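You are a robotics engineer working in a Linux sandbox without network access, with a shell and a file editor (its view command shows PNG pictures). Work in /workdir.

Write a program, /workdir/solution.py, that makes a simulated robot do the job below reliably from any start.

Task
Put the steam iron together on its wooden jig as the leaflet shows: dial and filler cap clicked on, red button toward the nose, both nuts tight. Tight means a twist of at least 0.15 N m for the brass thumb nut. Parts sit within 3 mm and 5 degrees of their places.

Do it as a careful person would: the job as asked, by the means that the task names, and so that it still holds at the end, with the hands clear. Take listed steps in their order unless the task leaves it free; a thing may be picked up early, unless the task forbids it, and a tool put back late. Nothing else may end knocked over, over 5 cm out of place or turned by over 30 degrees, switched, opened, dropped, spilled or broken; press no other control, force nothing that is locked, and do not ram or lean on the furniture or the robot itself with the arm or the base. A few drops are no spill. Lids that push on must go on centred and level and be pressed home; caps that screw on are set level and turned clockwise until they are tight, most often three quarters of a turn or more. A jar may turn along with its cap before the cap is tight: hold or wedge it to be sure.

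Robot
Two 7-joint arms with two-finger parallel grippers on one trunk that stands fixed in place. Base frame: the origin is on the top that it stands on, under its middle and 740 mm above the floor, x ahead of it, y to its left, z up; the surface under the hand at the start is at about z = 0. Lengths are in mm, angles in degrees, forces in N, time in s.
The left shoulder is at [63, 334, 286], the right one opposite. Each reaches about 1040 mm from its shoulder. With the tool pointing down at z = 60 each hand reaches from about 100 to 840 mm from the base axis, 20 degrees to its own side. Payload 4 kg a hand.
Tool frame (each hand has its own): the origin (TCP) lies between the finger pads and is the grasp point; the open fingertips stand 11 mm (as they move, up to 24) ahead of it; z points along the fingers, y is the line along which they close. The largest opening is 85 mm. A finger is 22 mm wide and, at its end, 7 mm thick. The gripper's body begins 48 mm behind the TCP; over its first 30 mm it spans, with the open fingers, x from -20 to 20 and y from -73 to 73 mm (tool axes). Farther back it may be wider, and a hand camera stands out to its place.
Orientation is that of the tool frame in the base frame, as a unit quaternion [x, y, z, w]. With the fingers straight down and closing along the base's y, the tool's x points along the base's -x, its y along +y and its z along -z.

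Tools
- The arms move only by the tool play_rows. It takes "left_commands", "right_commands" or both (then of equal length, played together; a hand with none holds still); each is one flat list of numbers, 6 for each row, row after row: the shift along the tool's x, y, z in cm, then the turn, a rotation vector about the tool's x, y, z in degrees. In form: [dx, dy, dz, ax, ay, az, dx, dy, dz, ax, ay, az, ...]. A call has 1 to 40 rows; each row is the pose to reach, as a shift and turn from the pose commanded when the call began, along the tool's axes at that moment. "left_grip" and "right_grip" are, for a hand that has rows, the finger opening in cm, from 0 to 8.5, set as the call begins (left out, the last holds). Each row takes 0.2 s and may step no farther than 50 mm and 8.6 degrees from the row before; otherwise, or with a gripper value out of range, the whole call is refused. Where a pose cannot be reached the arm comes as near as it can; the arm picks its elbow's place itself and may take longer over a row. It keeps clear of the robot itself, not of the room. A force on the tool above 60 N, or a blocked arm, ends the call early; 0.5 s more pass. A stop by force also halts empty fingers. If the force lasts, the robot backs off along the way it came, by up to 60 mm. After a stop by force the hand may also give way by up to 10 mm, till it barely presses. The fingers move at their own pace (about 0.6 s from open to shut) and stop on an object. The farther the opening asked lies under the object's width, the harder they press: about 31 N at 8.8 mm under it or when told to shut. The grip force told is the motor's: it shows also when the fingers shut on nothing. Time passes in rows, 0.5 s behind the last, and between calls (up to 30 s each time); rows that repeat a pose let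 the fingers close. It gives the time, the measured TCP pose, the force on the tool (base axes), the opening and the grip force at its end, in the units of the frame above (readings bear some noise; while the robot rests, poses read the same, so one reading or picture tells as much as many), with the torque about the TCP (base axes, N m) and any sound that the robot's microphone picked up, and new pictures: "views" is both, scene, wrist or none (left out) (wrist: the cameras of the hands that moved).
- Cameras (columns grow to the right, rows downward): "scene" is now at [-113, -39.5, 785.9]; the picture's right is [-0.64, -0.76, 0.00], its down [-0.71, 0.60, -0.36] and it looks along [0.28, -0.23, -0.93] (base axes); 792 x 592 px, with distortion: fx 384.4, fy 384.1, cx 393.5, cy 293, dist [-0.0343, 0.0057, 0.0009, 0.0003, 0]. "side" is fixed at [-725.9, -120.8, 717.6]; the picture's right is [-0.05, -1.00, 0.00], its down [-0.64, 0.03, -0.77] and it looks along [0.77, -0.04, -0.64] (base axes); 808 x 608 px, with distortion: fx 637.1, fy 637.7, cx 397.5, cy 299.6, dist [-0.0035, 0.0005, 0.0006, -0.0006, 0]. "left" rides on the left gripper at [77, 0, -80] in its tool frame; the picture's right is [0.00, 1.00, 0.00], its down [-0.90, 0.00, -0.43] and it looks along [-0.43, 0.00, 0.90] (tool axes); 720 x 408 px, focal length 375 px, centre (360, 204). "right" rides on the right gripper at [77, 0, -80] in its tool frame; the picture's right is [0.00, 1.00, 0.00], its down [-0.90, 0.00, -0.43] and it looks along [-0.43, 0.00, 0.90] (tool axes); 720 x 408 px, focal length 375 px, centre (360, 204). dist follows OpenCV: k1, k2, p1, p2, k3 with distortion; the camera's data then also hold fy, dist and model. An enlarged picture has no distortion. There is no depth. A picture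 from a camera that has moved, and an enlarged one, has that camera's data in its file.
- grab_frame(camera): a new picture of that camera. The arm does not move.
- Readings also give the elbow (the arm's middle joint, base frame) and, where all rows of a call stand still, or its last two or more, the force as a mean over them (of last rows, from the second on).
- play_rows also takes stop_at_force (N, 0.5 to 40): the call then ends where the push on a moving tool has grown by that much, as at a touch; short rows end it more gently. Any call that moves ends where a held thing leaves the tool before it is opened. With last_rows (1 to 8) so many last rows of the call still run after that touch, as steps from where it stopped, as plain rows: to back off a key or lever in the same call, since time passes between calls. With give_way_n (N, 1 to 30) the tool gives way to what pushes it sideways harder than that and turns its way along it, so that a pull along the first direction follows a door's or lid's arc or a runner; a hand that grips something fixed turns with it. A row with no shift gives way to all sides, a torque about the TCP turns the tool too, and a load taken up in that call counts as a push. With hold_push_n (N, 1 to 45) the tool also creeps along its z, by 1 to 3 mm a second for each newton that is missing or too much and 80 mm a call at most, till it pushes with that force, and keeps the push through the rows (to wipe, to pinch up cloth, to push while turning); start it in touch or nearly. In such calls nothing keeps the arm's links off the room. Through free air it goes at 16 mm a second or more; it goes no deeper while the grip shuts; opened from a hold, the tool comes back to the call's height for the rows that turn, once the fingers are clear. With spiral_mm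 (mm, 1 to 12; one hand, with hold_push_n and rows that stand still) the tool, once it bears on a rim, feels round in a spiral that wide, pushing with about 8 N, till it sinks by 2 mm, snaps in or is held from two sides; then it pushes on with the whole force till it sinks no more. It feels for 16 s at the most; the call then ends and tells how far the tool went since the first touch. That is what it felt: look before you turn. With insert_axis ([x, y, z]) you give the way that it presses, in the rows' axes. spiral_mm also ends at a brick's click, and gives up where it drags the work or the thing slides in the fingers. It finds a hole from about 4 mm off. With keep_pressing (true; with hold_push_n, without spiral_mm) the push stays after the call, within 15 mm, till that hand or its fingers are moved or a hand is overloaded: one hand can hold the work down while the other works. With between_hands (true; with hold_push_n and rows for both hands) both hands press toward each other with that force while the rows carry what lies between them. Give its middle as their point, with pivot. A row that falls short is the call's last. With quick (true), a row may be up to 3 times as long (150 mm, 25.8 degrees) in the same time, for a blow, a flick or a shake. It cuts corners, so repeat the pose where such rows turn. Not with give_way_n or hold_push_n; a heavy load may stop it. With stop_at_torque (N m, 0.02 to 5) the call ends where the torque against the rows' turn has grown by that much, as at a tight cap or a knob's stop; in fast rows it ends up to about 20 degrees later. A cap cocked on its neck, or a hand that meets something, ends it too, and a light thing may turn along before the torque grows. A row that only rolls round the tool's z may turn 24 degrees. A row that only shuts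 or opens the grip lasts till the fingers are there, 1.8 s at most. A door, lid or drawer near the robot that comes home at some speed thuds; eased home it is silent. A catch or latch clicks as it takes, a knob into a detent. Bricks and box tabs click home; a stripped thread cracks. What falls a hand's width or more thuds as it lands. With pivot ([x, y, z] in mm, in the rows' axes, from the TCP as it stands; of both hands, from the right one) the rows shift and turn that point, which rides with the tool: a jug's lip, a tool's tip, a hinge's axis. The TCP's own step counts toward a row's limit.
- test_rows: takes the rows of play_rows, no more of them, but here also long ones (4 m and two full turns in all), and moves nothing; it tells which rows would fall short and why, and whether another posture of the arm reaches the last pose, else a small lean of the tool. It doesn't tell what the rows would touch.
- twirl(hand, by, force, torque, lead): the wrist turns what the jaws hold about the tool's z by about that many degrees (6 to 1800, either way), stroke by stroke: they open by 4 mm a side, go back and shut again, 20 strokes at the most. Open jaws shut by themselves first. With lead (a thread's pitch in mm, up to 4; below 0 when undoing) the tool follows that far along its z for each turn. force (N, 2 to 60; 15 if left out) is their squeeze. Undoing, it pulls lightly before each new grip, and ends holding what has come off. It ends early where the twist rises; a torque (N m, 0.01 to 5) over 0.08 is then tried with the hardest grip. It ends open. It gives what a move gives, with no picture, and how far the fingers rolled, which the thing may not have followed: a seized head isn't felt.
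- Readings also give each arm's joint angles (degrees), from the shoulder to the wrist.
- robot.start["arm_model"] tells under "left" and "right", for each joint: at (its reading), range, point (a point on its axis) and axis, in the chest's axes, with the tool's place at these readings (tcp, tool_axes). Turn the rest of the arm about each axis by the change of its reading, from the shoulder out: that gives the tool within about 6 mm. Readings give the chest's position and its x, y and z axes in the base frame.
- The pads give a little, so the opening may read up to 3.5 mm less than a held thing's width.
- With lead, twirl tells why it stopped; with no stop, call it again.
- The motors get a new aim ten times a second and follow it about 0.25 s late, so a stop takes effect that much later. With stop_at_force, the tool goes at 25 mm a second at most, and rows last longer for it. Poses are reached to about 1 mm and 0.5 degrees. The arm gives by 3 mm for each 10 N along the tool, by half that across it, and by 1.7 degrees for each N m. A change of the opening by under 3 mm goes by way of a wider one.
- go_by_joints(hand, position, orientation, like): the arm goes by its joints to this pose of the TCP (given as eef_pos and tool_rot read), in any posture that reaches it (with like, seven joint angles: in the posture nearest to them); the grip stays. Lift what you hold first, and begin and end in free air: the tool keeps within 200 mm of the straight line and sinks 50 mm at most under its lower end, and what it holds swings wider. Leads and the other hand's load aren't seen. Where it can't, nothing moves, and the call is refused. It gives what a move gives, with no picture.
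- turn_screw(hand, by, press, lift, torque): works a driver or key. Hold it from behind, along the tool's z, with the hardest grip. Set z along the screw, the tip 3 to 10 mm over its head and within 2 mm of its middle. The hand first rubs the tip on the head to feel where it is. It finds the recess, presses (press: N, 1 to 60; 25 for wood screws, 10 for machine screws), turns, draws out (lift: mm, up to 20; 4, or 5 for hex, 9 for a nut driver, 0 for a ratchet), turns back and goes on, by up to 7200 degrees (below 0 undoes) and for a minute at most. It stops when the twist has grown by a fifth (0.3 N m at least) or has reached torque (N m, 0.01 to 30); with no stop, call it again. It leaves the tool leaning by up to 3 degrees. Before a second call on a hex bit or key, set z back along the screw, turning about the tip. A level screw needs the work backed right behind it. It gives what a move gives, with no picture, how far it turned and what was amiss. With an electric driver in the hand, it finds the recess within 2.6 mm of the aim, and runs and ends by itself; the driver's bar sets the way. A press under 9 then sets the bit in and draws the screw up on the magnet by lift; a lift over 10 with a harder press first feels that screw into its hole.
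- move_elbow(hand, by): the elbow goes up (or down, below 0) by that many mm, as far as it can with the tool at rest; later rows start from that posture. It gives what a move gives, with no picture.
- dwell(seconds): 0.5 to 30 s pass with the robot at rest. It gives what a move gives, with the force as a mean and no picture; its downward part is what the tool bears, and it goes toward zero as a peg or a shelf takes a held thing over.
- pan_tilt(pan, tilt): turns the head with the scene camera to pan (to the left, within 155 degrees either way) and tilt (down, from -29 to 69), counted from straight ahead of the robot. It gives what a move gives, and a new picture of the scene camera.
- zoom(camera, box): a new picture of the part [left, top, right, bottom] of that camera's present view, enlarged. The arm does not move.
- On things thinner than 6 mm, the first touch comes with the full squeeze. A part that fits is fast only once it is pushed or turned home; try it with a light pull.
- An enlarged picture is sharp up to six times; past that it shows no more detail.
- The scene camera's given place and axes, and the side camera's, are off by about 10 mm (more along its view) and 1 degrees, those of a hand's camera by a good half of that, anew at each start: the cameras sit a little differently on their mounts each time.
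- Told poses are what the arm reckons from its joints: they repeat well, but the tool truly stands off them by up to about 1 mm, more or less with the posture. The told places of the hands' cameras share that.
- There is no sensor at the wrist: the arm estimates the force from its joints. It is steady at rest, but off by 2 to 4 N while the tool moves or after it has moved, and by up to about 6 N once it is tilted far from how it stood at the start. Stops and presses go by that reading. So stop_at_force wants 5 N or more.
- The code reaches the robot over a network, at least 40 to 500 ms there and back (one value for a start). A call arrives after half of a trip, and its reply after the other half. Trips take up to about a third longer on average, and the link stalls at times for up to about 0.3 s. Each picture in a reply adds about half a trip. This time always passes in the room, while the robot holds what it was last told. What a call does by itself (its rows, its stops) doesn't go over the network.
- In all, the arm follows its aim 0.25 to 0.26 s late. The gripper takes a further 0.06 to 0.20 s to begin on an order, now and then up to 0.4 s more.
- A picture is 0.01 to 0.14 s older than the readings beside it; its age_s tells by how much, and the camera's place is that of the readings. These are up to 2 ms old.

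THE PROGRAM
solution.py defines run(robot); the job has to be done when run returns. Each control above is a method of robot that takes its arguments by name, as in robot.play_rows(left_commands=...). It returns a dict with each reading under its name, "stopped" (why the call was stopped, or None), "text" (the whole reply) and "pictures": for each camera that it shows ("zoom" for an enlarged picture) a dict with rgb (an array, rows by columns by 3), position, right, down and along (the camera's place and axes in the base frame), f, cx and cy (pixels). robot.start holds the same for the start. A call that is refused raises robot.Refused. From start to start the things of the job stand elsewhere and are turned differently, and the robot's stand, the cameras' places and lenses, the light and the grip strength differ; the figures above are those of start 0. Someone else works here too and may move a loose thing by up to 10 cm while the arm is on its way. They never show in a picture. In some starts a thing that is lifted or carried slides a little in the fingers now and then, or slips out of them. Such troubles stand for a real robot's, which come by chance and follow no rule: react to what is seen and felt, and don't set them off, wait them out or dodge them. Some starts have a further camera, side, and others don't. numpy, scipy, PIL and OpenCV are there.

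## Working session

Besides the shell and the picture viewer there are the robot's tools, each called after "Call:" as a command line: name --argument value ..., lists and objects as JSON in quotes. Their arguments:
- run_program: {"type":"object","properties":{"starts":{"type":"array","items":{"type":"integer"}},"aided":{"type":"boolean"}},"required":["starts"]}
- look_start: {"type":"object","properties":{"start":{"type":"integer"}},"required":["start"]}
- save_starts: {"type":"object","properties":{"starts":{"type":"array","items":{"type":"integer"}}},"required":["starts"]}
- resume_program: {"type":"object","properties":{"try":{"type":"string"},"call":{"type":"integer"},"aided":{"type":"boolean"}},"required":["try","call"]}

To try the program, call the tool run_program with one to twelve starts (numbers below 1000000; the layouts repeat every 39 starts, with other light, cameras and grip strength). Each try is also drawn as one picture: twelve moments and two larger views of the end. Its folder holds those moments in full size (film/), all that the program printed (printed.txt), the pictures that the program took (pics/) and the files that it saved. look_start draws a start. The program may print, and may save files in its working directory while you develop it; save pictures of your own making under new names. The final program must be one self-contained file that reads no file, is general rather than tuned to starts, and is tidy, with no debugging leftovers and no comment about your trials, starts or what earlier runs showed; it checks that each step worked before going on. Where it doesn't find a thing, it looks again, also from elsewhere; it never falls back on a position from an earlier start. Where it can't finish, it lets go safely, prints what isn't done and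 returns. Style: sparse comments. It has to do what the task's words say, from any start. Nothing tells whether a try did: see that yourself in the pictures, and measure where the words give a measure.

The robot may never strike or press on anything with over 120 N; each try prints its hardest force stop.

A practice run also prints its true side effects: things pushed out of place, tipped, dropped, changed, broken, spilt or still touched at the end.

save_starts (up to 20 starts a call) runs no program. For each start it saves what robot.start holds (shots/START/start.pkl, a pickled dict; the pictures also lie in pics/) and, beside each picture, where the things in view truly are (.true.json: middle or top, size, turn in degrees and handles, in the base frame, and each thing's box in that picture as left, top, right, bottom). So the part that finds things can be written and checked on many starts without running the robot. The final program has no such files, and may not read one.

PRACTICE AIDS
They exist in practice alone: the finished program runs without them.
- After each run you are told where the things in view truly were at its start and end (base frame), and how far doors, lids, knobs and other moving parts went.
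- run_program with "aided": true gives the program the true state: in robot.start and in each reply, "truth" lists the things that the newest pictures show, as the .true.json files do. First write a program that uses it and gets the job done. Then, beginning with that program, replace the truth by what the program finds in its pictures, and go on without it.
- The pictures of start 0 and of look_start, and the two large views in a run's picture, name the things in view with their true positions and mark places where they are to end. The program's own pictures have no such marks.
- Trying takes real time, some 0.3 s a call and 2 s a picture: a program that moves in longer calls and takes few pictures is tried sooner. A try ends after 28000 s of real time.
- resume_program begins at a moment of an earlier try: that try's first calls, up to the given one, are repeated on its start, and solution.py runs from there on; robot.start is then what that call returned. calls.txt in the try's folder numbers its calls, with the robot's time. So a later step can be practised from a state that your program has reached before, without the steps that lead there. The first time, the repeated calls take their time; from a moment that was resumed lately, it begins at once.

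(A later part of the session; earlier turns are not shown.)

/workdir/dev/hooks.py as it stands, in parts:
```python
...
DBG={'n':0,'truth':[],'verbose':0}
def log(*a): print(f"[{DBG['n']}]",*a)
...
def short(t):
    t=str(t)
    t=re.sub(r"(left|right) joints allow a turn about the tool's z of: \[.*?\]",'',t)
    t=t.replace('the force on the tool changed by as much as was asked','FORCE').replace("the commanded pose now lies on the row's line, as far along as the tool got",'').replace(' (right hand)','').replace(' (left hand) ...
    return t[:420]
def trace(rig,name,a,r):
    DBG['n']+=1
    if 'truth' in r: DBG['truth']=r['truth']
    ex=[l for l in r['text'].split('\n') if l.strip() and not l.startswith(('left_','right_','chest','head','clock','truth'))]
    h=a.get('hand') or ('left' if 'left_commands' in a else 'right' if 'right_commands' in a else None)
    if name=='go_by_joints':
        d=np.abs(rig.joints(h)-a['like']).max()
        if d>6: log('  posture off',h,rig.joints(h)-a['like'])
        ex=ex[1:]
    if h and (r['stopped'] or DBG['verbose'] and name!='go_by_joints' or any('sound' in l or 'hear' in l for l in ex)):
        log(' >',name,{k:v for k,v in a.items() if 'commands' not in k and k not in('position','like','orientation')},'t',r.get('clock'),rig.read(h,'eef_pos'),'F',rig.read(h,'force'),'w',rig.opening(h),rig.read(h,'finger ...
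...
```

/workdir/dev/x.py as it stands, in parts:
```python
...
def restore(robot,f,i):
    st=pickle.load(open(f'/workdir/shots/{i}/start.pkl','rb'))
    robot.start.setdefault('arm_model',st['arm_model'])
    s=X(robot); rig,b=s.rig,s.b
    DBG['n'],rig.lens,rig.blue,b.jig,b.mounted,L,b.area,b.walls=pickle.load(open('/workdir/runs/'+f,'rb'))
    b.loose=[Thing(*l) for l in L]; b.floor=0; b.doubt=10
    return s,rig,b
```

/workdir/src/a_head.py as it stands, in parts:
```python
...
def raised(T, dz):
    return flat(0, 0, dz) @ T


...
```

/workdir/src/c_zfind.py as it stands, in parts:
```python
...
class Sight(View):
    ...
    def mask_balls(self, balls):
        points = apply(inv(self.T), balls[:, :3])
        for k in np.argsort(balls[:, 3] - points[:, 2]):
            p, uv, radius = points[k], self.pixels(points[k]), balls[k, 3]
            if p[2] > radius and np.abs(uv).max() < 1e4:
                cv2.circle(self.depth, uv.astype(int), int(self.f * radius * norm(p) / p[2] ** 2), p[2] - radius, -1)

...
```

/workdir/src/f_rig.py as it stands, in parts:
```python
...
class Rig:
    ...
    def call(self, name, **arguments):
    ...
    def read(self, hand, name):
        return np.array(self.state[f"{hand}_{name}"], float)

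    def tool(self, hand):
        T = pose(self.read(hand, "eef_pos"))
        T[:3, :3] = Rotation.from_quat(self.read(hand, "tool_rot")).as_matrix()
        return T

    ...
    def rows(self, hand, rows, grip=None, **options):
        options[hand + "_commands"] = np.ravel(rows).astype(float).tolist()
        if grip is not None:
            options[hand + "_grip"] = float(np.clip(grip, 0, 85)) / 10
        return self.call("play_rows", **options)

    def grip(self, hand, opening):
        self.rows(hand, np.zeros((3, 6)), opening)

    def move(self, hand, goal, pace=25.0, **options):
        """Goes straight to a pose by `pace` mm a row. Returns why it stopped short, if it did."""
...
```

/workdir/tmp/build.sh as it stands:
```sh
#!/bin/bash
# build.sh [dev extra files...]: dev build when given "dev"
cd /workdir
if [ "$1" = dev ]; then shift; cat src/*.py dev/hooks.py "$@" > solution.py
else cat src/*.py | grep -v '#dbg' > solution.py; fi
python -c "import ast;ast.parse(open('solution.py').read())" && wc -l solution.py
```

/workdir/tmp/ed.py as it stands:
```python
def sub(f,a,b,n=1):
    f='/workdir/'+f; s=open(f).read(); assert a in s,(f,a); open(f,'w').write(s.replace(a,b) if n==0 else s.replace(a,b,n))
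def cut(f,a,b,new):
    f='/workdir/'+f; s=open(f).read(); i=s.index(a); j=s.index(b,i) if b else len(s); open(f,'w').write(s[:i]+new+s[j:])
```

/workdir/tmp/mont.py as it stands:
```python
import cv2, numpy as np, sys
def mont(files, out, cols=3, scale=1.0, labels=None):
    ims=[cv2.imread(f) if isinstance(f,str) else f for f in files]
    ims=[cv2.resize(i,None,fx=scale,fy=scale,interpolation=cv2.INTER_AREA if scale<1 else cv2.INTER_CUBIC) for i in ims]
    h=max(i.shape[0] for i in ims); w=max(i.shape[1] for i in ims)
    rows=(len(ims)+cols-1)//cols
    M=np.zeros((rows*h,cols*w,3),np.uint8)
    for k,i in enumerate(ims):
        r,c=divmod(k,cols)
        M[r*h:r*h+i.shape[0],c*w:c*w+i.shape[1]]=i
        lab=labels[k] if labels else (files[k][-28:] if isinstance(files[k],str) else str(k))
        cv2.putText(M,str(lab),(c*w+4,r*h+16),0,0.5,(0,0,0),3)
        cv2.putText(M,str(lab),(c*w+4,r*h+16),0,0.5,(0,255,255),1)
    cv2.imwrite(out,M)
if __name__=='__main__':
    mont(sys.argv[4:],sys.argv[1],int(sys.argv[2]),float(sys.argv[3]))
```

```bash
cd /workdir && cut -c1-230 runs/009_start28/printed.txt | grep -v "^\[[0-9]*\] note" | head -150
```

```text
[101] plan shield right 1.1 [-56.52  15.63  -0.15 118.79   0.06  45.58 -34.65]
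[106] plan shield right 0.4 [-56.58  15.65  -0.15 118.77   0.06  45.59 -34.22]
[108]   close look [ 0.68 -0.15  0.  ] 0.99
[108]    TRUE shield [210.0, -635.0, 9.0] -91.0 0 [0.0, 18.0] est [ 209.75 -636.24    0.  ] -90.75 0.0
[110]  > play_rows {'stop_at_force': 7} t 189.9 [ 247.7 -612.3   31.4] F [-0.5 -1.   0.5] w 53.6 0.0 | None | 
[110]   at grasp [0.57 0.07 0.19]
[111]  > play_rows {} t 191.0 [ 248.1 -611.1   31.6] F [-0.6 -0.9 -0.1] w 53.6 0.0 | None | 
[112]  > play_rows {} t 192.1 [ 247.5 -612.1   31.4] F [-0.4 -1.7  0. ] w 53.6 0.1 | None | 
[113]  > play_rows {} t 193.2 [ 248.5 -611.    31.6] F [-0.6 -1.7  0.3] w 53.6 0.0 | None | 
[114]  > play_rows {} t 194.2 [ 247.8 -612.3   31.4] F [-0.7 -2.2  0.9] w 53.6 0.0 | None | 
[115]  > play_rows {'right_grip': 0.0} t 195.9 [ 247.8 -612.2   31.4] F [-0.2 -1.3  1.9] w 34.6 24.0 | None | 
[117]   held 1.0 167 [ 0.79 -0.34  0.25  0.45  0.22  0.37] se [0.07 0.07 0.15 0.19 0.14 0.08] lean 0.42
[117]    TRUE shield [210.0, -635.0, 9.0] -90.0 0 [0.0, 18.0] est [ 209.21 -636.44    0.28] -90.53 0.42
[118]  > play_rows {} t 199.1 [ 247.4 -612.2   62.4] F [ 0.2 -2.1 -1. ] w 34.6 23.5 | None | 
[119]   weight [ 0.6 -2.  -0.8] [0.42 0.04 0.15]
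[120]   held 1.0 167 [0.01 0.02 0.02 0.04 0.02 0.02] se [0.07 0.07 0.14 0.19 0.14 0.08] lean 0.5
[120]    TRUE shield [210.0, -635.0, 40.0] -90.0 0 [31.0, 49.0] est [ 208.91 -636.32   30.99] -90.5 0.5
[121] over 0.21889612569218672 [  17.91    5.78    0.15  117.08   -0.35   57.58 -108.36]
[126]   held 0.96 127 [ 0.1   0.02  0.04  0.09 -0.08  0.02] se [0.12 0.1  0.17 0.34 0.3  0.09] lean 0.12
[126]    TRUE shield [311.0, -258.0, 168.0] -90.0 1 [158.0, 178.0] est [ 310.38 -259.    159.24] -90.18 0.12
[126]   inspect 1.0 52 [ 0.19 -0.03 -0.02 -0.   -0.    0.1 ] pl[0.   0.01 0.  ]
[126]   off [-0.56  0.18  2.54] [-0.01 -0.02 -0.09]
[131]   down 28 [ -0.49   0.29 -27.92] None
[133]   held 1.0 29 [ 0.38  0.27  0.14  0.66 -0.05  0.2 ] se [1.96 0.39 2.57 0.73 1.77 0.46] lean 0.6
[133]    TRUE shield [311.0, -258.0, 55.0] -90.0 1 [45.0, 65.0] est [ 310.95 -259.4    46.39] -89.99 0.6
[133]   inspect 1.0 33 [ 0.    0.3   0.02  0.    0.   -0.2 ] pl[0. 0. 0.]
[133]   off [-0.16  0.45  1.68] [ 0.54 -0.14  0.3 ]
[138]  > play_rows {'stop_at_force': 7} t 229.9 [ 349.  -235.2   59. ] F [-0.2 -3.7 -0.2] w 33.8 23.7 | None | 
[138]   down 9.5 [ 0.54  0.59 -9.97] None
[139]  > play_rows {'right_grip': 4.6} t 231.3 [ 349.  -235.2   59. ] F [ 0.5 -2.1  0.7] w 46.4 0.0 | None | 
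[141]   inspect 0.9 837 [-0.15 -0.2  -0.33  0.02  0.09  0.18] pl[ 0.1   0.41 -0.05] sh[-0.66  0.68  0.17 -0.02 -0.15 -0.06]
[141]    TRUE shield [311.0, -259.0, 27.0] -90.0 0 [18.0, 36.0] est [ 310.98 -258.74   18.55] -90.17 0.05
[141] plan tank right 1.1 [  46.35   43.93   -0.05   68.88    0.04   67.19 -116.4 ]
[146] plan tank right 0.6 [  46.31   43.75   -0.06   69.26    0.04   67.   -116.08]
[148]   close look [-0.81 -0.28  0.  ] 0.9
[148]    TRUE tank [448.0, 123.0, 19.0] 110.0 0 [0.0, 37.0] est [448.14 122.91   0.  ] 110.22 0.0
[150]  > play_rows {'stop_at_force': 7} t 248.5 [460.2  90.   27.9] F [ 0. -2.  1.] w 80.3 0.2 | None | 
[150]   at grasp [ 0.05  0.05 -0.34]
[151]  > play_rows {} t 249.6 [460.1  89.8  27. ] F [ 0.1 -2.3  1.2] w 80.3 0.1 | None | 
[152]  > play_rows {} t 250.7 [460.8  90.4  27.2] F [-1.1 -2.   1.7] w 80.3 0.1 | None | 
[153]  > play_rows {} t 251.7 [460.7  90.5  28.5] F [-0.9 -1.5  1.1] w 80.3 0.1 | None | 
[154]  > play_rows {} t 252.8 [459.4  90.3  27.3] F [-0.9 -1.4  0.6] w 80.3 0.0 | None | 
[155]  > play_rows {'right_grip': 0.0} t 254.6 [459.5  90.3  27.4] F [-0.2 -2.1  0.4] w 58.3 23.3 | None | 
[157]   held 0.92 213 [-0.48  0.81  0.47 -0.62  0.36 -0.23] se [0.05 0.15 0.18 0.32 0.13 0.06] lean 0.73
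[157]    TRUE tank [447.0, 123.0, 19.0] 110.0 0 [0.0, 37.0] est [447.69 122.71   0.42] 109.84 0.73
[158]  > play_rows {} t 258.0 [459.2  90.1  57.5] F [-0.3 -0.3 -1.4] w 58.3 23.5 | None | 
[159]   weight [-0.5 -0.7 -1.2] [ 0.08 -0.15 -0.06]
[160]   held 0.83 215 [-0.06 -0.2  -0.37 -0.24  0.18 -0.1 ] se [0.05 0.17 0.22 0.34 0.14 0.07] lean 1.04
[160]    TRUE tank [447.0, 123.0, 48.0] 110.0 0 [30.0, 67.0] est [447.5  122.37  30.01] 109.76 1.04
[161] over 0.7450144656204273 [ 22.33   0.7   -0.92 122.85   0.88  55.64  66.31]
[165]   held 0.85 130 [-1.22  1.2  -4.58  2.24  3.45  0.34] se [0.07 0.27 0.41 0.48 0.19 0.12] lean 4.59
[165]    TRUE tank [310.0, -260.0, 170.0] -90.0 3 [144.0, 195.0] est [ 311.78 -258.16  150.3 ] -89.8 4.59
[165]   inspect 1.0 18 [-0.54  0.32 -0.21  0.01 -0.01 -0.01] pl[0. 0. 0.] sh[-0.01 -0.06  0.05]
[165]   off [-0.84  0.77 -2.87] [2.34 3.78 0.28]
[170]   held 0.77 226 [-0.   -0.9   0.94 -1.88 -0.25 -0.28] se [0.05 0.13 0.17 0.34 0.12 0.06] lean 1.73
[170]    TRUE tank [310.0, -260.0, 174.0] -90.0 1 [153.0, 194.0] est [ 309.75 -259.29  154.81] -90.7 1.73
[170]   inspect 1.0 17 [ 0.09  0.18 -0.17  0.   -0.   -0.01] pl[0. 0. 0.] sh[ 0.   -0.03  0.02]
[170]   off [ 0.19 -1.43  1.81] [-1.78 -0.3  -0.52]
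[175]  > play_rows {'stop_at_force': 7} t 285.9 [ 311.6 -224.7  175.2] F [-1.6 -1.1  2.3] w 58.3 23.7 | row 11: FORCE;  |  / row 11: FORCE; 
[175]   down 103 [  -7.22    1.87 -109.56] stopped in row 11 (right hand): the force on the tool changed by as much as was asked; the commanded pose now lies on the row's line, as far along as the tool got
[176]  > play_rows {'right_grip': 7.5} t 287.6 [ 311.6 -224.7  175.1] F [-1.3 -0.8  1.7] w 74.9 0.0 | None | 
[178]   inspect 0.85 602 [ 1.09 -0.41  0.19 -0.04 -0.03 -0.06] pl[0.01 0.11 0.03] sh[-0.15 -0.06 -0.01] ta[-0.79 -1.04 -0.2  -0.5  -0.2  -0.27]
[178]    TRUE tank [310.0, -259.0, 55.0] -90.0 0 [36.0, 73.0] est [ 309.73 -259.39   35.99] -90.51 0.44
[178] plan dial right 1.1 [-21.49  27.46  -0.1  100.58   0.06  51.97  21.36]
[182]    hole 0.13 [ 452.68 -360.03]
[182]    hole 0.07 [ 518.51 -343.55]
[182] plan dial right 0.7 [-21.53  27.44  -0.1  100.6    0.06  51.96  21.41]
[185]   close look [-0.04 -0.13  0.  ] 0.92
[185]    TRUE dial [471.0, -490.0, 8.0] 55.0 0 [0.0, 16.0] est [ 471.29 -490.33    0.  ] -0.0 0.0
[187]  > play_rows {'stop_at_force': 7} t 304.0 [ 471.4 -491.    26.1] F [-0.4 -1.8  1.8] w 59.8 0.0 | None | 
[187]   at grasp [0.11 0.67 0.02]
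[188]  > play_rows {} t 305.0 [ 471.9 -489.9   26.2] F [-0.3 -1.7  1.2] w 59.8 0.1 | None | 
[189]  > play_rows {} t 306.1 [ 470.5 -490.6   26.1] F [-0.7 -2.9  0.4] w 59.8 0.1 | None | 
[190]  > play_rows {} t 307.2 [ 472.2 -490.1   26.2] F [-0.8 -3.1  0.1] w 59.8 0.1 | None | 
[191]  > play_rows {} t 308.2 [ 470.8 -490.5   26.1] F [ 0.  -2.9  0.5] w 59.8 0.1 | None | 
[192]  > play_rows {'right_grip': 0.0} t 309.9 [ 470.8 -490.5   26. ] F [ 0.2 -3.2  0.6] w 40.0 23.3 | None | 
[195]   held 0.9 187 [ 0.72 -0.69  0.42  0.15  0.72  0.  ] se [0.14 0.07 0.15 0.25 0.22 0.01] lean 0.78
[195]    TRUE dial [471.0, -490.0, 8.0] 55.0 0 [0.0, 16.0] est [ 471.8  -490.51    0.42] -0.14 0.78
[196]  > play_rows {} t 313.4 [ 470.8 -490.4   55.9] F [-0.8 -1.2 -0.3] w 40.0 23.4 | None | 
[197]   weight [-1.  -1.2 -0.3] [ 0.25 -0.19  0.1 ]
[199]   held 0.96 249 [-0.08  0.03 -0.05  0.14  0.1   0.  ] se [0.11 0.04 0.11 0.2  0.16 0.01] lean 0.93
[199]    TRUE dial [471.0, -490.0, 38.0] 55.0 0 [30.0, 46.0] est [ 471.71 -490.57   30.17] -0.15 0.93
[200] over 0.7178522308502335 [ 20.63   1.44   0.16 124.05  -0.61  54.3   54.38]
[204]   held 0.97 250 [ 0.26 -0.03  0.24 -0.22 -0.21 -0.  ] se [0.12 0.04 0.12 0.19 0.17 0.01] lean 0.4
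[204]    TRUE dial [309.0, -233.0, 90.0] 129.0 1 [82.0, 99.0] est [ 309.64 -231.38   82.59] 74.55 0.4
[204]   inspect 0.81 842 [-0.8   0.85  0.65  0.09 -0.01  0.13] pl[-0.17 -0.54  0.29] sh[-0.67  0.08 -0.02] ta[ 0.36  0.2  -0.25]
[204]   off [-0.89  1.49  1.15] [-0.02 -0.32  0.19]
[210]   held 0.5 2 [-0.27  0.27  0.11 -0.01 -0.01 -0.  ] se [2.21 2.21 2.88 2.   2.   0.01] lean 0.57
[210]    TRUE dial [310.0, -232.0, 88.0] 129.0 1 [80.0, 97.0] est [ 310.2  -231.49   80.74] 74.54 0.57
[210]   inspect 0.93 423 [ 0.04  0.04 -0.35  0.16 -0.09 -0.09] pl[-0.42  0.01 -0.  ] sh[ 0.13 -0.14 -0.05] ta[ 0.22 -0.09  0.11]
[210]   off [-0.57  0.92 -0.33] [0.06 0.16 0.15]
[215]  > play_rows {'stop_at_force': 7} t 337.3 [ 310.8 -232.3   90.4] F [ 0.  -2.8  0.9] w 40.0 23.7 | row 20: FORCE;  |  / heard: snap / row 20: FORCE; 
[215]   down -2 [ 0.1  -0.23 -0.78] stopped in row 20 (right hand): the force on the tool changed by as much as was asked; the commanded pose now lies on the row's line, as far along as the tool got
[216]  > play_rows {'hold_push_n': 15} t 339.6 [ 310.9 -232.2   90.4] F [-1.9 -3.5 15.1] w 40.0 24.4 | None | 
[216]   push 15 [ 0.23 -0.16 -0.78]
[217]  > play_rows {'hold_push_n': 30} t 341.9 [ 311.3 -231.7   86.5] F [-3.6 -3.9 29.6] w 40.0 23.7 | None | 
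[217]   push 30 [0.79 0.11 3.12]
[218]  > play_rows {'hold_push_n': 45} t 344.2 [ 311.4 -231.7   86.4] F [-6.1 -4.6 43.2] w 40.0 23.8 | None | 
[218]   push 45 [0.82 0.21 3.22]
[220]   held 0.95 235 [-0.3  -0.24  3.22  0.11  0.59  0.  ] se [0.12 0.05 0.12 0.2  0.17 0.01] lean 0.77
[220]    TRUE dial [311.0, -232.0, 72.0] 129.0 0 [64.0, 80.0] est [ 311.82 -230.78   64.44] 74.02 0.77
[221]  > play_rows {'right_grip': 6.0} t 347.4 [ 311.5 -231.6   86.6] F [-1.5 -2.3  1. ] w 60.1 0.1 | None |  / heard: pop
[224]   inspect 0.86 1302 [-0.33 -0.53  0.54 -0.18 -0.23 -0.06] pl[-0.36  0.2  -0.17] sh[-0.07  0.3   0.04] ta[-0.36  0.41 -0.04] di[-0.55  0.33  1.03 -0.29 -0.5  -0.27]
[224]    TRUE dial [311.0, -232.0, 72.0] 129.0 0 [64.0, 80.0] est [ 311.08 -230.32   65.64] -90.93 0.92
[224] plan cap right 1.2 [ 12.2   25.31  -0.11 104.05   0.06  50.65  47.66]
[228]    hole 1.0 [ 473.78 -238.06]
[228] plan cap right 1.0 [ 12.26  25.42  -0.11 103.86   0.06  50.73  47.6 ]
[230]   close look [0.42 0.07 0.  ] 0.99
[230]    TRUE cap [473.0, -239.0, 8.0] 4.0 0 [0.0, 16.0] est [ 474.2  -237.99    0.  ] -0.0 0.0
[232]  > play_rows {'stop_at_force': 7} t 362.8 [ 474.5 -238.1   27.3] F [-1.  -2.6  0.6] w 46.1 0.0 | None | 
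[232]   at grasp [0.05 0.31 0.18]
[233]  > play_rows {} t 363.9 [ 474.6 -238.    27.5] F [ 1.1 -3.2  0.6] w 46.1 0.1 | None | 
[234]  > play_rows {} t 365.0 [ 473.8 -237.7   27.2] F [ 0.8 -3.   1.4] w 46.1 0.0 | None | 
[235]  > play_rows {} t 366.1 [ 474.5 -238.1   27.1] F [-0.5 -2.7  0.7] w 46.1 0.1 | None | 
[236]  > play_rows {} t 367.2 [ 474.  -238.6   28.1] F [ 0.  -2.6  1.6] w 46.1 0.1 | None | 
[237]  > play_rows {'right_grip': 0.0} t 368.9 [ 474.1 -238.6   28.3] F [ 0.1 -2.2  1.9] w 24.1 23.9 | None | 
[240]   held 0.97 71 [ 0.79 -0.02  0.82 -0.11  0.15  0.  ] se [0.11 0.17 0.2  1.31 0.97 0.01] lean 0.26
[240]    TRUE cap [473.0, -239.0, 8.0] 4.0 0 [0.0, 16.0] est [ 474.61 -237.55    0.75] -0.15 0.26
[241]  > play_rows {} t 372.3 [ 473.8 -238.5   58.4] F [-0.1 -1.8  1.1] w 24.1 23.8 | None | 
[242]   weight [-0.2 -1.7  1.2] [ 0.39  0.08 -0.05]
[244]   held 0.99 72 [-0.07 -0.18 -0.17 -0.84  0.2   0.  ] se [0.09 0.15 0.2  1.3  0.88 0.01] lean 1.03
[244]    TRUE cap [473.0, -239.0, 38.0] 4.0 0 [30.0, 46.0] est [ 474.21 -237.66   30.41] -0.17 1.03
[245] over 1.0119906507350402 [ -1.71  -0.83   0.39 125.74  -1.4   55.55  77.2 ]
[250]   held 0.89 71 [-0.03 -0.14 -0.06 -1.07  0.22 -0.  ] se [0.11 0.18 0.25 1.61 1.02 0.01] lean 1.26
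[250]    TRUE cap [309.0, -332.0, 89.0] 19.0 1 [81.0, 97.0] est [ 309.91 -330.87   81.47] 14.42 1.26
[250]   inspect 0.88 665 [ 0.66  0.35 -0.49 -0.07 -0.28 -0.01] pl[-0.27  0.15  0.05] sh[-0.57  0.2   0.1 ] ta[-0.54  0.2   0.12] di[-0.06  0.07  0.  ]
[250]   off [-0.78 -0.06  2.35] [-1.02  0.36  0.02]
[256]   held 0.94 72 [ 0.06  0.16  0.22 -0.1  -0.85 -0.  ] se [0.1  0.15 0.23 1.34 0.98 0.01] lean 0.39
[256]    TRUE cap [310.0, -332.0, 86.0] 19.0 2 [78.0, 95.0] est [ 310.74 -330.85   78.79] 14.43 0.39
[256]   inspect 0.9 503 [ 0.03 -0.12  0.52 -0.   -0.13  0.01] pl[-0.33  0.09  0.03] sh[-0.15  0.04 -0.04] ta[-0.35  0.08 -0.01] di[0. 0. 0.]
[256]   off [ 0.01 -0.57 -0.81] [-0.05 -0.82  0.03]
[261]  > play_rows {'stop_at_force': 7} t 396.2 [ 311.  -332.5   93.9] F [-0.9 -1.9  3.7] w 24.1 23.9 | row 16: FORCE;  |  / row 16: FORCE; 
[261]   down -2 [-0.41  0.24 -1.91] stopped in row 16 (right hand): the force on the tool changed by as much as was asked; the commanded pose now lies on the row's line, as far along as the tool got
[262]  > play_rows {'hold_push_n': 15} t 398.5 [ 310.8 -332.2   92.2] F [-1.3 -2.6 15.2] w 24.1 23.7 | None |  / heard: snap
[262]   push 15 [-0.23  0.02 -0.19]
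[263]  > play_rows {'hold_push_n': 30} t 400.8 [ 311.1 -332.1   87.1] F [-3.  -2.5 31.9] w 24.1 23.9 | None | 
[263]   push 30 [-0.2   0.43  4.9 ]
[264]  > play_rows {'hold_push_n': 45} t 403.1 [ 311.3 -332.1   86.9] F [-4.4 -2.8 43.7] w 24.1 23.9 | None | 
[264]   push 45 [-0.15  0.63  5.09]
[266]   held 0.98 61 [-0.19 -0.63  4.62 -0.51 -0.14  0.  ] se [0.18 0.18 0.23 1.5  1.48 0.01] lean 0.64
[266]    TRUE cap [310.0, -332.0, 72.0] 19.0 0 [64.0, 80.0] est [ 310.8  -330.61   64.15] 14.55 0.64
[267]  > play_rows {'right_grip': 4.6} t 406.1 [ 311.2 -332.    88.3] F [-0.4 -2.1  2.3] w 46.1 0.0 | None | 
[270]   inspect 0.85 819 [ 0.15  0.09 -0.36 -0.01 -0.1  -0.01] pl[-0.16  0.11  0.03] sh[0.17 0.05 0.06] ta[ 0.04 -0.09 -0.03] di[-0.11  0.03  0.  ] ca[0.84 0.08 0.09 0.87 0.1  0.05]
[270]    TRUE cap [310.0, -332.0, 74.0] 19.0 0 [66.0, 82.0] est [ 310.74 -331.29   64.33] -90.55 0.44
[270] plan handle right 0.7 [-31.26  30.11  -0.04  86.82   0.02  63.07  34.66]
[274] plan handle right 0.2 [-31.23  30.15  -0.04  86.76   0.02  63.1   34.28]
[276]   close look [-0.69 -0.18  0.  ] 0.86
[276]    TRUE handle [479.0, -583.0, 33.0] -177.0 0 [0.0, 66.0] est [ 478.85 -583.52    0.  ] -176.91 0.0
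[278]  > play_rows {'stop_at_force': 7} t 422.1 [ 482.  -583.5   67.2] F [-0.3 -0.5  1.8] w 56.2 0.0 | None | 
[278]   at grasp [0.14 0.15 0.83]
```

View /workdir/runs/009_start28/film.png

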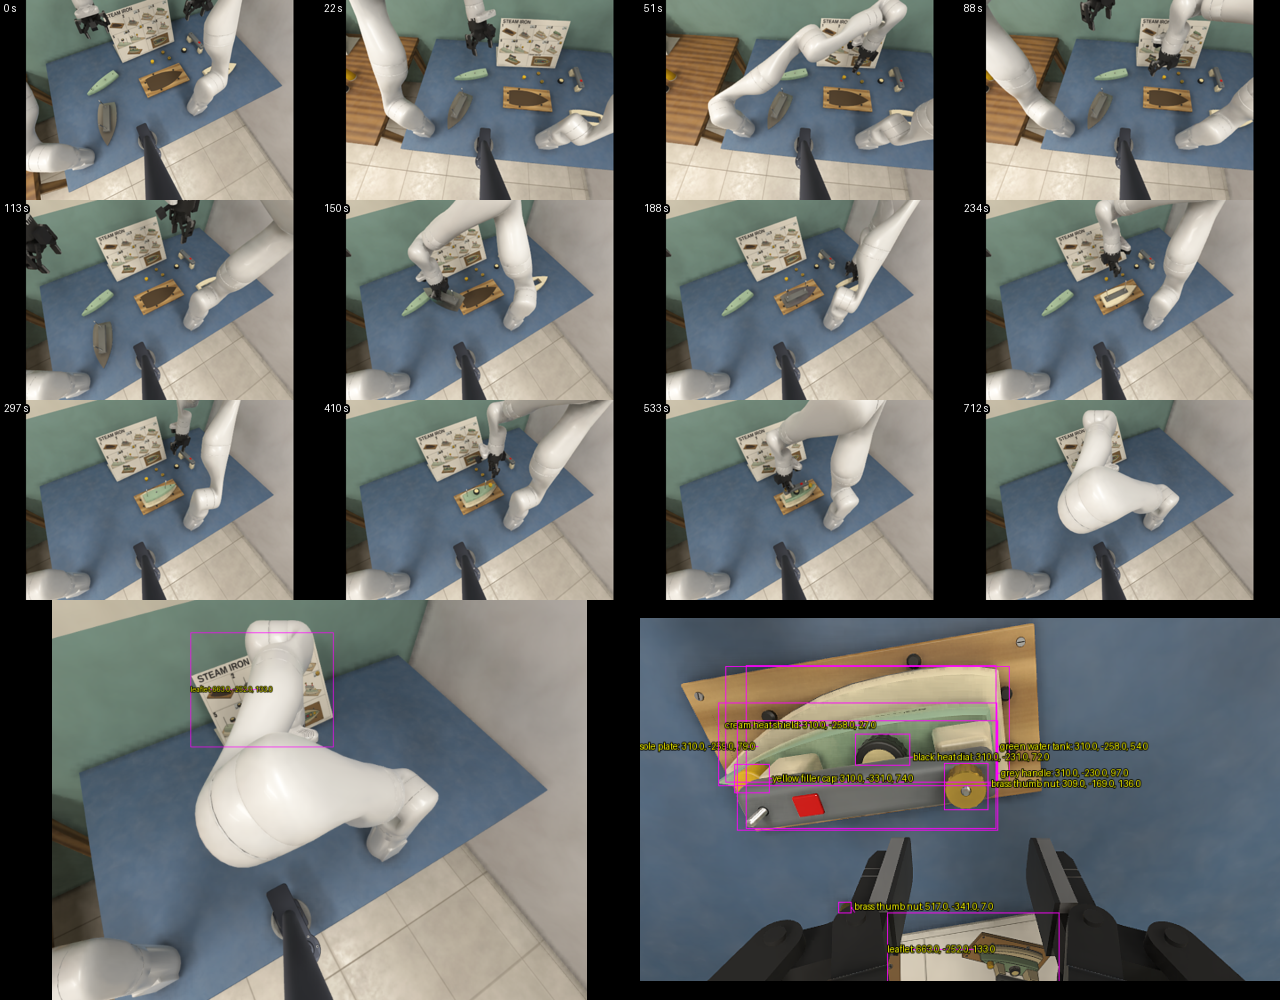

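```bash
cd /workdir && cut -c1-230 runs/009_start28/printed.txt | grep -v "^\[[0-9]*\] note" | tail -n +151 | grep -v "play_rows {} " | head -60; ls runs/009_start28/*.jpg | xargs -n1 basename | tr '\n' ' '
```

```text
[283]  > play_rows {'right_grip': 0.0} t 428.2 [ 482.4 -583.4   67.5] F [-0.2 -1.6  2.4] w 29.9 24.0 | None | 
[285]   held 0.72 225 [-0.43  0.31  0.93 -0.34  0.18  0.05] se [0.09 0.17 0.16 0.15 0.12 0.08] lean 0.45
[285]    TRUE handle [479.0, -583.0, 33.0] -177.0 0 [0.0, 66.0] est [ 478.97 -583.13    0.82] -177.0 0.45
[287]   weight [-0.4 -2.7 -0.9] [ 0.55 -0.12  0.01]
[288]   held 0.68 225 [-0.06 -0.01  0.02 -0.02  0.1  -0.03] se [0.09 0.17 0.16 0.15 0.12 0.08] lean 0.49
[288]    TRUE handle [479.0, -583.0, 63.0] -177.0 0 [30.0, 96.0] est [ 478.7  -582.8    31.01] -177.03 0.49
[289] over 0.23678148033353968 [ 22.51  -2.31   0.05 116.85   0.51  65.09  67.31]
[291]   posture off right [-6.61  0.01 -6.35 -0.05 -0.31 -0.09  0.19]
[293]   held 0.76 225 [-0.5   3.14  0.35  2.91  0.33  0.1 ] se [0.09 0.23 0.17 0.21 0.11 0.08] lean 3.07
[293]    TRUE handle [311.0, -231.0, 188.0] -90.0 1 [155.0, 221.0] est [ 314.64 -230.24  155.74] -89.85 3.07
[293]   inspect 0.88 295 [-0.39 -0.31 -0.17  0.   -0.03 -0.01] pl[0. 0. 0.] sh[ 0.01 -0.08  0.03] ta[0. 0. 0.] di[0. 0. 0.] ca[0. 0. 0.]
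[293]   off [-0.17  3.38  2.14] [2.95 0.44 0.17]
[298]   held 0.77 236 [ 0.28 -2.97 -2.06 -2.58 -0.15  0.04] se [0.1  0.2  0.25 0.18 0.13 0.08] lean 2.93
[298]    TRUE handle [309.0, -230.0, 186.0] -90.0 3 [151.0, 220.0] est [ 307.72 -230.08  151.53] -89.82 2.93
[298]   inspect 0.95 338 [ 0.23 -0.21  0.13 -0.   -0.02  0.01] pl[0. 0. 0.] sh[ 0.04  0.05 -0.  ] ta[-0. -0.  0.] di[0. 0. 0.] ca[0. 0. 0.]
[298]   off [-0.54 -3.32 -2.19] [-2.98  0.03  0.2 ]
[303]  > play_rows {'stop_at_force': 7} t 453.9 [ 311.2 -227.6  208.9] F [-0.1 -0.8  1.1] w 29.9 24.4 | None | 
[303]   down 75 [ -0.45   0.56 -75.31] None
[304]  > play_rows {'stop_at_force': 10} t 458.1 [ 310.7 -228.   141.2] F [-1.1  1.   0. ] w 29.9 23.6 | None | 
[304]   down 8 [-0.34 -0.3  -7.62] None
[305]  > play_rows {'stop_at_force': 7} t 460.4 [ 310.7 -227.4  132. ] F [-0.5 -1.7 -0.9] w 29.9 23.8 | None | 
[305]   down -2 [ 0.33 -0.35  1.58] None
[306]  > play_rows {'right_grip': 5.2} t 462.1 [ 310.8 -227.4  132. ] F [-0.6 -1.6 -0.3] w 52.6 0.1 | None | 
[308]   inspect 0.84 1372 [-0.18  0.11  0.31  0.02 -0.12  0.03] pl[-0.05  0.05 -0.  ] sh[ 0.07  0.   -0.  ] ta[-0.12  0.04  0.  ] di[-0.02 -0.21  0.  ] ca[0. 0. 0.] ha[ 0.21  0.35 -0.09  0.01  0.25 -0.68]
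[308]    TRUE handle [311.0, -231.0, 97.0] -91.0 0 [64.0, 130.0] est [ 311.48 -230.66   64.95] -90.67 0.37
[308] plan nut 1 right 0.5 [ -4.67  22.16  -0.13 109.41   0.06  48.44  44.51]
[312] plan nut 1 right 0.2 [ -4.87  21.66  -0.13 110.24   0.06  48.1   44.72]
[314]   close look [0.02 0.07 0.  ] 0.28
[314]    TRUE nut [451.0, -358.0, 7.0] 75.0 0 [0.0, 13.0] est [ 447.97 -360.98    0.  ] -0.0 0.0
[318]  > play_rows {'stop_at_force': 7} t 479.4 [ 448.2 -361.1   27.4] F [-0.1 -2.2  1.5] w 46.4 0.0 | None | 
[318]   at grasp [0.1  0.24 0.15]
[320]  > play_rows {'right_grip': 0.0} t 482.0 [ 448.  -360.9   27.3] F [-0.2 -1.6  0.5] w 22.7 23.4 | None | 
[323]   held 0.63 177 [ 1.58 -0.11 -3.58 -4.15  0.69  0.  ] se [0.53 0.46 0.69 0.71 0.83 0.01] lean 4.22
[323]    TRUE nut [450.0, -358.0, 7.0] 75.0 0 [0.0, 13.0] est [ 449.16 -361.1    -3.73] -0.2 4.22
[325]   weight [ 0.1 -2.3  0. ] [0.36 0.04 0.1 ]
[327]   held 0.91 167 [ 2.13  2.37  3.99  3.88 -0.01  0.  ] se [0.11 0.09 0.18 0.24 0.26 0.01] lean 0.72
[327]    TRUE nut [450.0, -358.0, 37.0] 75.0 0 [30.0, 43.0] est [ 451.42 -358.42   29.95] -0.19 0.72
[328] over 0.1855661950929911 [ 30.8    3.95   0.13 118.59  -1.25  57.02  69.78]
[332]   held 0.9 167 [ 0.07  0.06  0.08  0.05 -0.17  0.  ] se [0.12 0.11 0.2  0.27 0.29 0.01] lean 0.5
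[332]    TRUE nut [310.0, -169.0, 162.0] 136.0 1 [156.0, 169.0] est [ 310.3  -167.56  155.62] 60.13 0.5
[332]   inspect 0.84 1183 [-0.28  0.11  0.22  0.12 -0.16 -0.01] pl[-0.31  0.06 -0.05] sh[-0.09 -0.13 -0.04] ta[ 0.23 -0.07  0.02] di[-0.05 -0.01 -0.  ] ca[0. 0. 0.] ha[-0.01 -0.28 -0.17]
[332]   off [-0.63  0.87  1.25] [ 0.12 -0.35  0.18]
[338]   held 0.9 167 [-0.01  0.01 -0.01  0.04  0.02  0.  ] se [0.12 0.11 0.2  0.27 0.29 0.01] lean 0.5
[338]    TRUE nut [311.0, -169.0, 161.0] 135.0 1 [154.0, 168.0] est [ 310.94 -167.97  154.12] 59.64 0.5
[338]   inspect 0.85 1144 [-0.1  -0.29 -0.21  0.07 -0.16  0.06] pl[-0.08 -0.03  0.01] sh[-0.04 -0.07 -0.05] ta[ 0.08 -0.04 -0.  ] di[-0.1  -0.08 -0.  ] ca[0. 0. 0.] ha[ 0.02 -0.14 -0.08]
[338]   off [-0.61 -0.35 -0.05] [ 0.13 -0.34 -0.38]
[343]  > play_rows {'stop_at_force': 7} t 507.7 [ 312.1 -172.5  165.4] F [-1.4 -3.1  0. ] w 22.7 23.2 | None | 
[343]   down 8 [ 0.13  0.05 -7.92] None
[345]   held 0.86 170 [ 0.03  0.05  0.05  0.21 -0.12  0.  ] se [0.11 0.1  0.19 0.28 0.29 0.01] lean 0.47
[345]    TRUE nut [311.0, -169.0, 145.0] 136.0 1 [138.0, 152.0] est [ 311.78 -167.45  138.36] 60.17 0.47
[346]  > twirl {'hand': 'right', 'by': 360, 'force': 15, 'torque': 0.25, 'lead': 0.8} t 532.5 [ 312.  -169.2  165.6] F [ 0.3 -1.7  1. ] w 35.3 0.1 | None | fingers rolled: 360.0 / strokes: 3
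[346]   twirl [ 3.4   0.51 -8.07] clock: 532 [ 0.29 -0.17  0.03]
[347]  > twirl {'hand': 'right', 'by': 720, 'force': 15, 'torque': 0.25, 'lead': 0.8} t 592.1 [ 310.2 -169.4  164.2] F [-1.3 -1.3  0.4] w 35.3 0.0 | None | fingers rolled: 720.0 / strokes: 6
[347]   twirl [ 3.49 -1.3  -6.67] clock: 592 [ 0.34 -0.3   0.03]
[348]  > twirl {'hand': 'right', 'by': 720, 'force': 15, 'torque': 0.25, 'lead': 0.8} t 651.1 [ 309.8 -169.5  163.9] F [-0.3 -1.7  1. ] w 35.3 0.1 | None | fingers rolled: 720.0 / strokes: 6
[348]   twirl [ 3.46 -1.71 -6.37] clock: 651 [ 0.32 -0.17  0.01]
[349]  > twirl {'hand': 'right', 'by': 720, 'force': 15, 'torque': 0.25, 'lead': 0.8} t 708.4 [ 309.6 -169.4  163.8] F [-0.3 -1.5  1.3] w 35.3 0.0 | it turns too hard, or the strokes slip, at about 0.17 N m | fingers rolled: 630.0
[349]   twirl [ 3.59 -1.89 -6.27] clock: 708 [ 0.29 -0.15  0.02]
[350]  > play_rows {'right_grip': 4.6} t 709.9 [ 309.6 -169.3  163.8] F [-0.1 -1.5  1.6] w 46.1 0.1 | None | 
[352]   inspect 0.81 1539 [ 0.24 -0.1   0.01  0.47 -0.11  0.  ] pl[ 0.17 -0.83  0.15] sh[ 0.19 -0.97  0.16] ta[-0.29 -0.66  0.15] di[-0.21 -0.74 -0.  ] ca[ 0.05 -0.04  0.  ] ha[-0.17 -0.11  0.21] nu[ 0.92 -0.76 -0.37  0.05  0.7  -
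d117_held.jpg d120_held.jpg d126_held.jpg d126_insp0.jpg d133_held.jpg d133_insp0.jpg d141_insp0.jpg d157_held.jpg d160_held.jpg d165_held.jpg d165_insp0.jpg d170_held.jpg d170_insp0.jpg d178_insp0.jpg d195_held.jpg d199_held.jpg d204_held.jpg d204_insp0.jpg d204_insp1.jpg d210_held.jpg d210_insp0.jpg d210_insp1.jpg d220_held.jpg d224_insp0.jpg d240_held.jpg d244_held.jpg d250_held.jpg d250_insp0.jpg d250_insp1.jpg d256_held.jpg d256_insp0.jpg d256_insp1.jpg d266_held.jpg d270_insp0.jpg d285_held.jpg d288_held.jpg d293_held.jpg d293_insp0.jpg d298_held.jpg d298_insp0.jpg d308_insp0.jpg d323_held.jpg d327_held.jpg d332_held.jpg d332_insp0.jpg d332_insp1.jpg d338_held.jpg d338_insp0.jpg d338_insp1.jpg d345_held.jpg d352_insp0.jpg 
```

```bash
cd /workdir/runs/009_start28 && python ../../tmp/mont.py ../../tmp/m.png 3 0.45 d120_held.jpg d126_insp0.jpg d133_insp0.jpg d160_held.jpg d165_held.jpg d170_insp0.jpg d178_insp0.jpg d204_insp1.jpg d224_insp0.jpg d250_insp1.jpg d266_held.jpg d270_insp0.jpg
```

```text
(no output)
```

View /workdir/tmp/m.png

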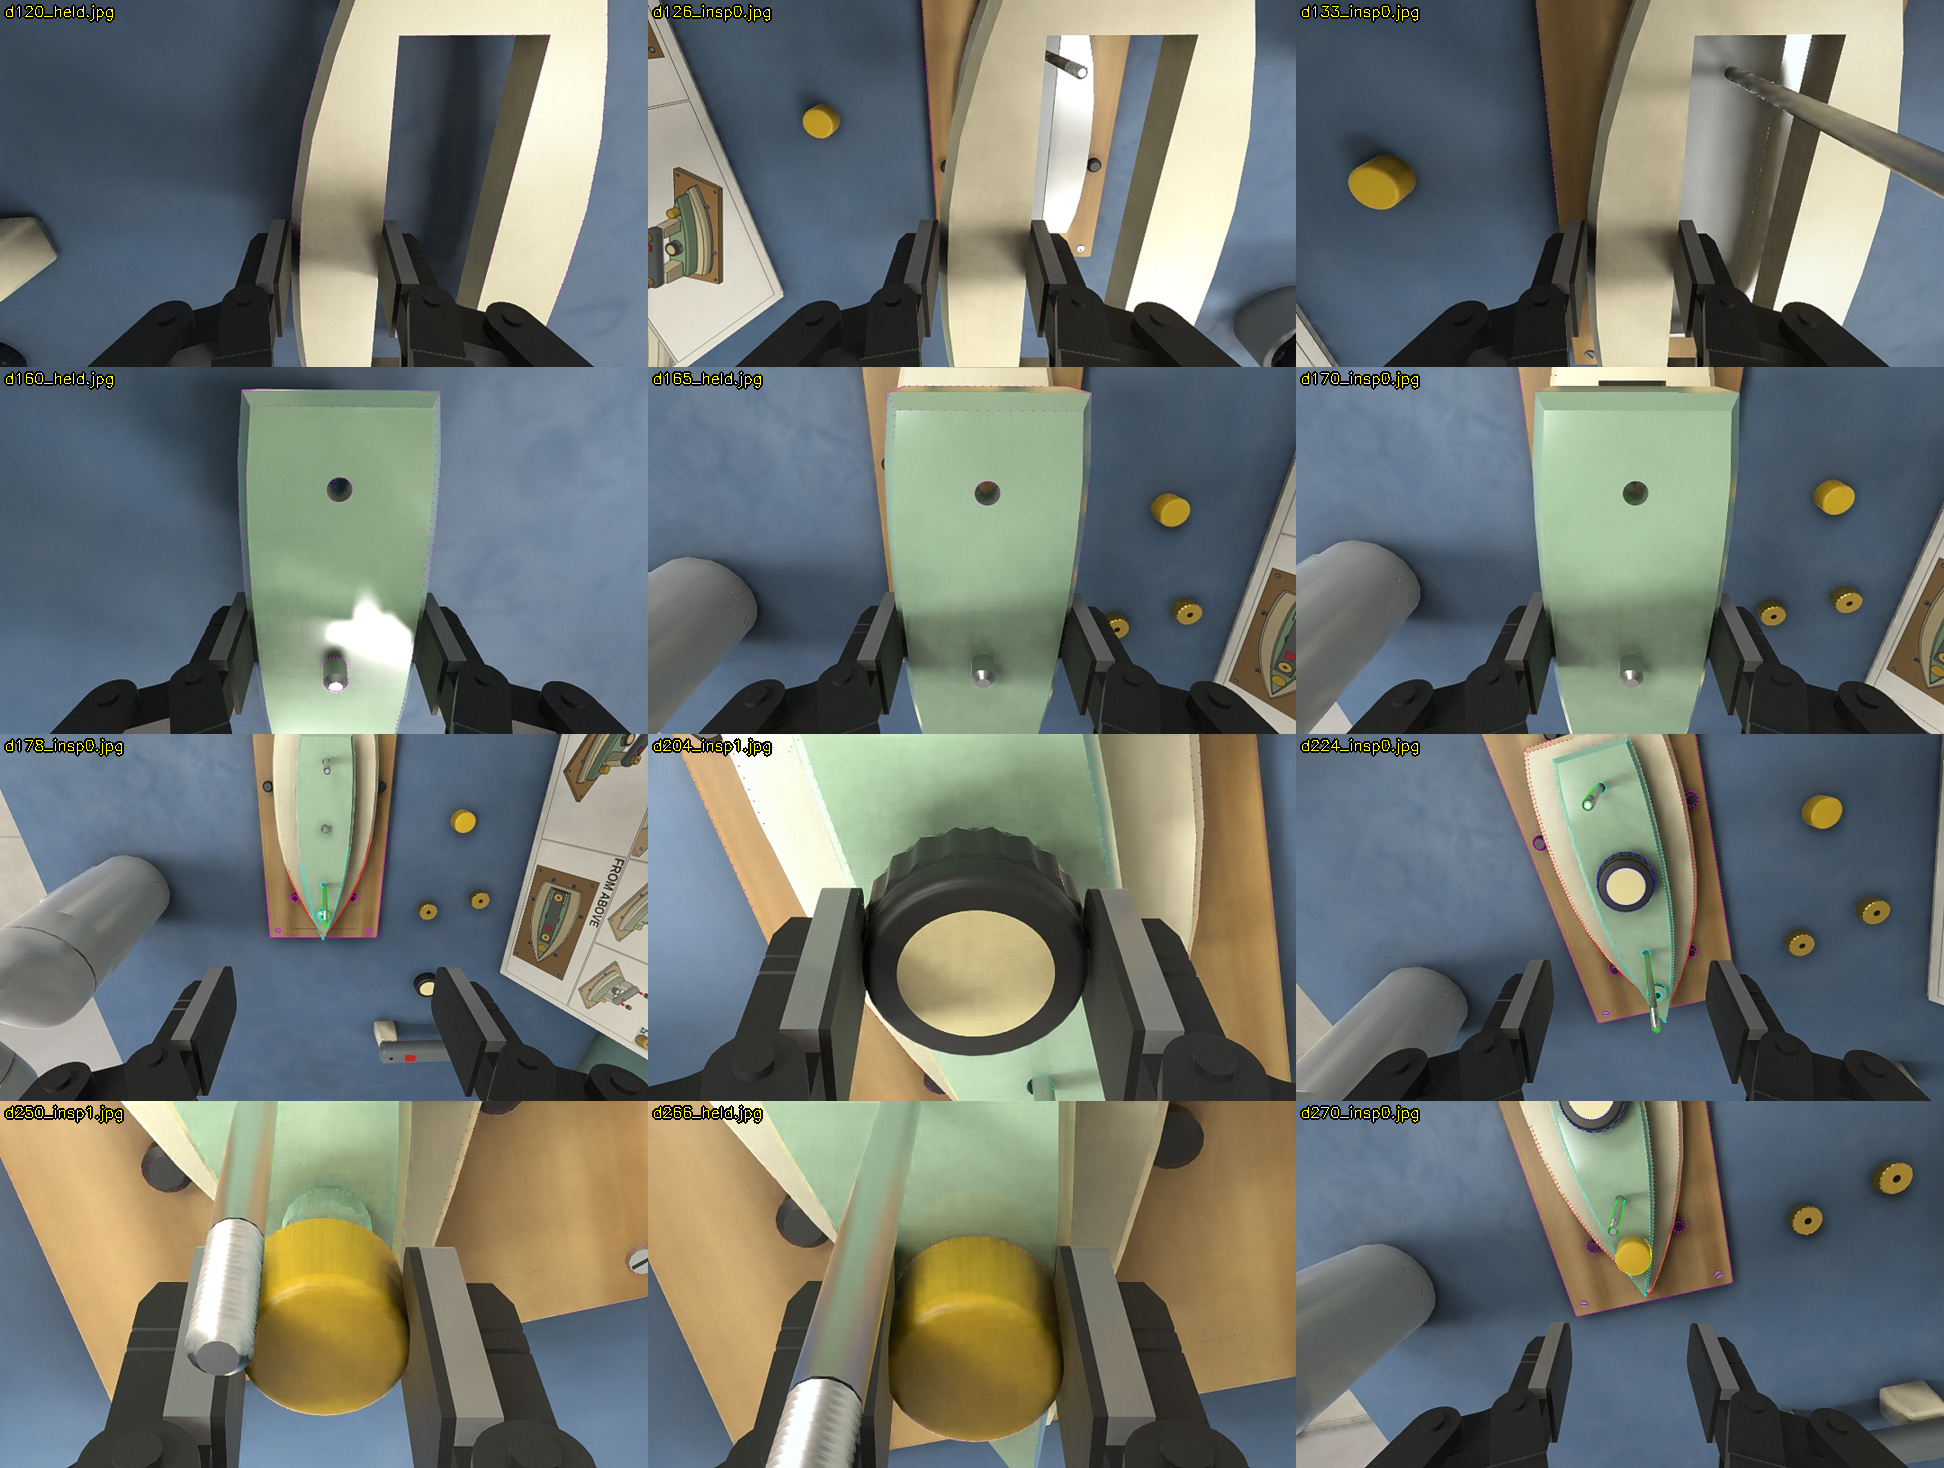

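```bash
cd /workdir && python - <<'E'
exec(open('tmp/ed.py').read())
sub('src/c_zfind.py','''            if p[2] > radius and np.abs(uv).max() < 1e4:
''','''            if p[2] > max(radius, 0.57 * norm(p) - radius):
''')
sub('dev/hooks.py',"    if h and (r['stopped']","    if not h and any('hear' in l for l in ex): log(' >',name,short(' / '.join(l for l in ex if 'hear' in l)))\n    if h and (r['stopped']")
E
sed -n '213,222p;259,269p' runs/009_start28/calls.txt; ls runs/009_start28/*.pkl
cat > dev/exp4.py <<'E'
def run(robot):
    s,rig,b=restore(robot,'009_start28/state_tank.pkl',28); h='right'; DBG['verbose']=1; DBG['n']=214
    def tr(full=False):
        rig.call('grab_frame',camera='right')
        for t in DBG['truth']:
            if 'dial' in t['name']: log('   T',t if full else (t['centre'],t['foot_top_z'],t['tilt'],t['yaw']))
    def dz(d,pace=1,**o): return rig.move(h,raised(rig.tool(h),d),pace,**o)
    dz(-19,1,stop_at_force=7); tr(True)
    rig.call('dwell',seconds=1); tr()
    rig.rows(h,np.zeros((6,6)),hold_push_n=12); tr()
    rig.call('dwell',seconds=1); log(rig.read(h,'eef_pos'),rig.read(h,'force')); tr()
    rig.grip(h,60); tr()
    rig.call('dwell',seconds=1); tr()
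    rig.grip(h,0); tr()
    for i in range(10):
        rig.rows(h,[[0,0,-.08,0,0,0]]*3); tr()
    rig.grip(h,60); tr()
    rig.call('dwell',seconds=1); tr()
    rig.grip(h,0)
    for i in range(8):
        rig.rows(h,[[0,0,.08,0,0,0]]*3); tr()
    rig.grip(h,60); tr()
E
tmp/build.sh dev dev/x.py dev/exp4.py
```

```text
213 331.6 s play_rows
214 332.6 s play_rows
215 337.3 s play_rows
216 339.6 s play_rows
217 341.9 s play_rows
218 344.2 s play_rows
219 344.3 s grab_frame
220 344.6 s zoom
221 347.4 s play_rows
222 349.9 s play_rows
259 391.2 s play_rows
260 392.3 s play_rows
261 396.2 s play_rows
262 398.5 s play_rows
263 400.8 s play_rows
264 403.1 s play_rows
265 403.3 s grab_frame
266 403.6 s zoom
267 406.1 s play_rows
268 408.6 s play_rows
269 409.9 s play_rows
runs/009_start28/state_capp.pkl
runs/009_start28/state_dial.pkl
runs/009_start28/state_hane.pkl
runs/009_start28/state_nut1.pkl
runs/009_start28/state_shid.pkl
runs/009_start28/state_tank.pkl
1231 solution.py
```

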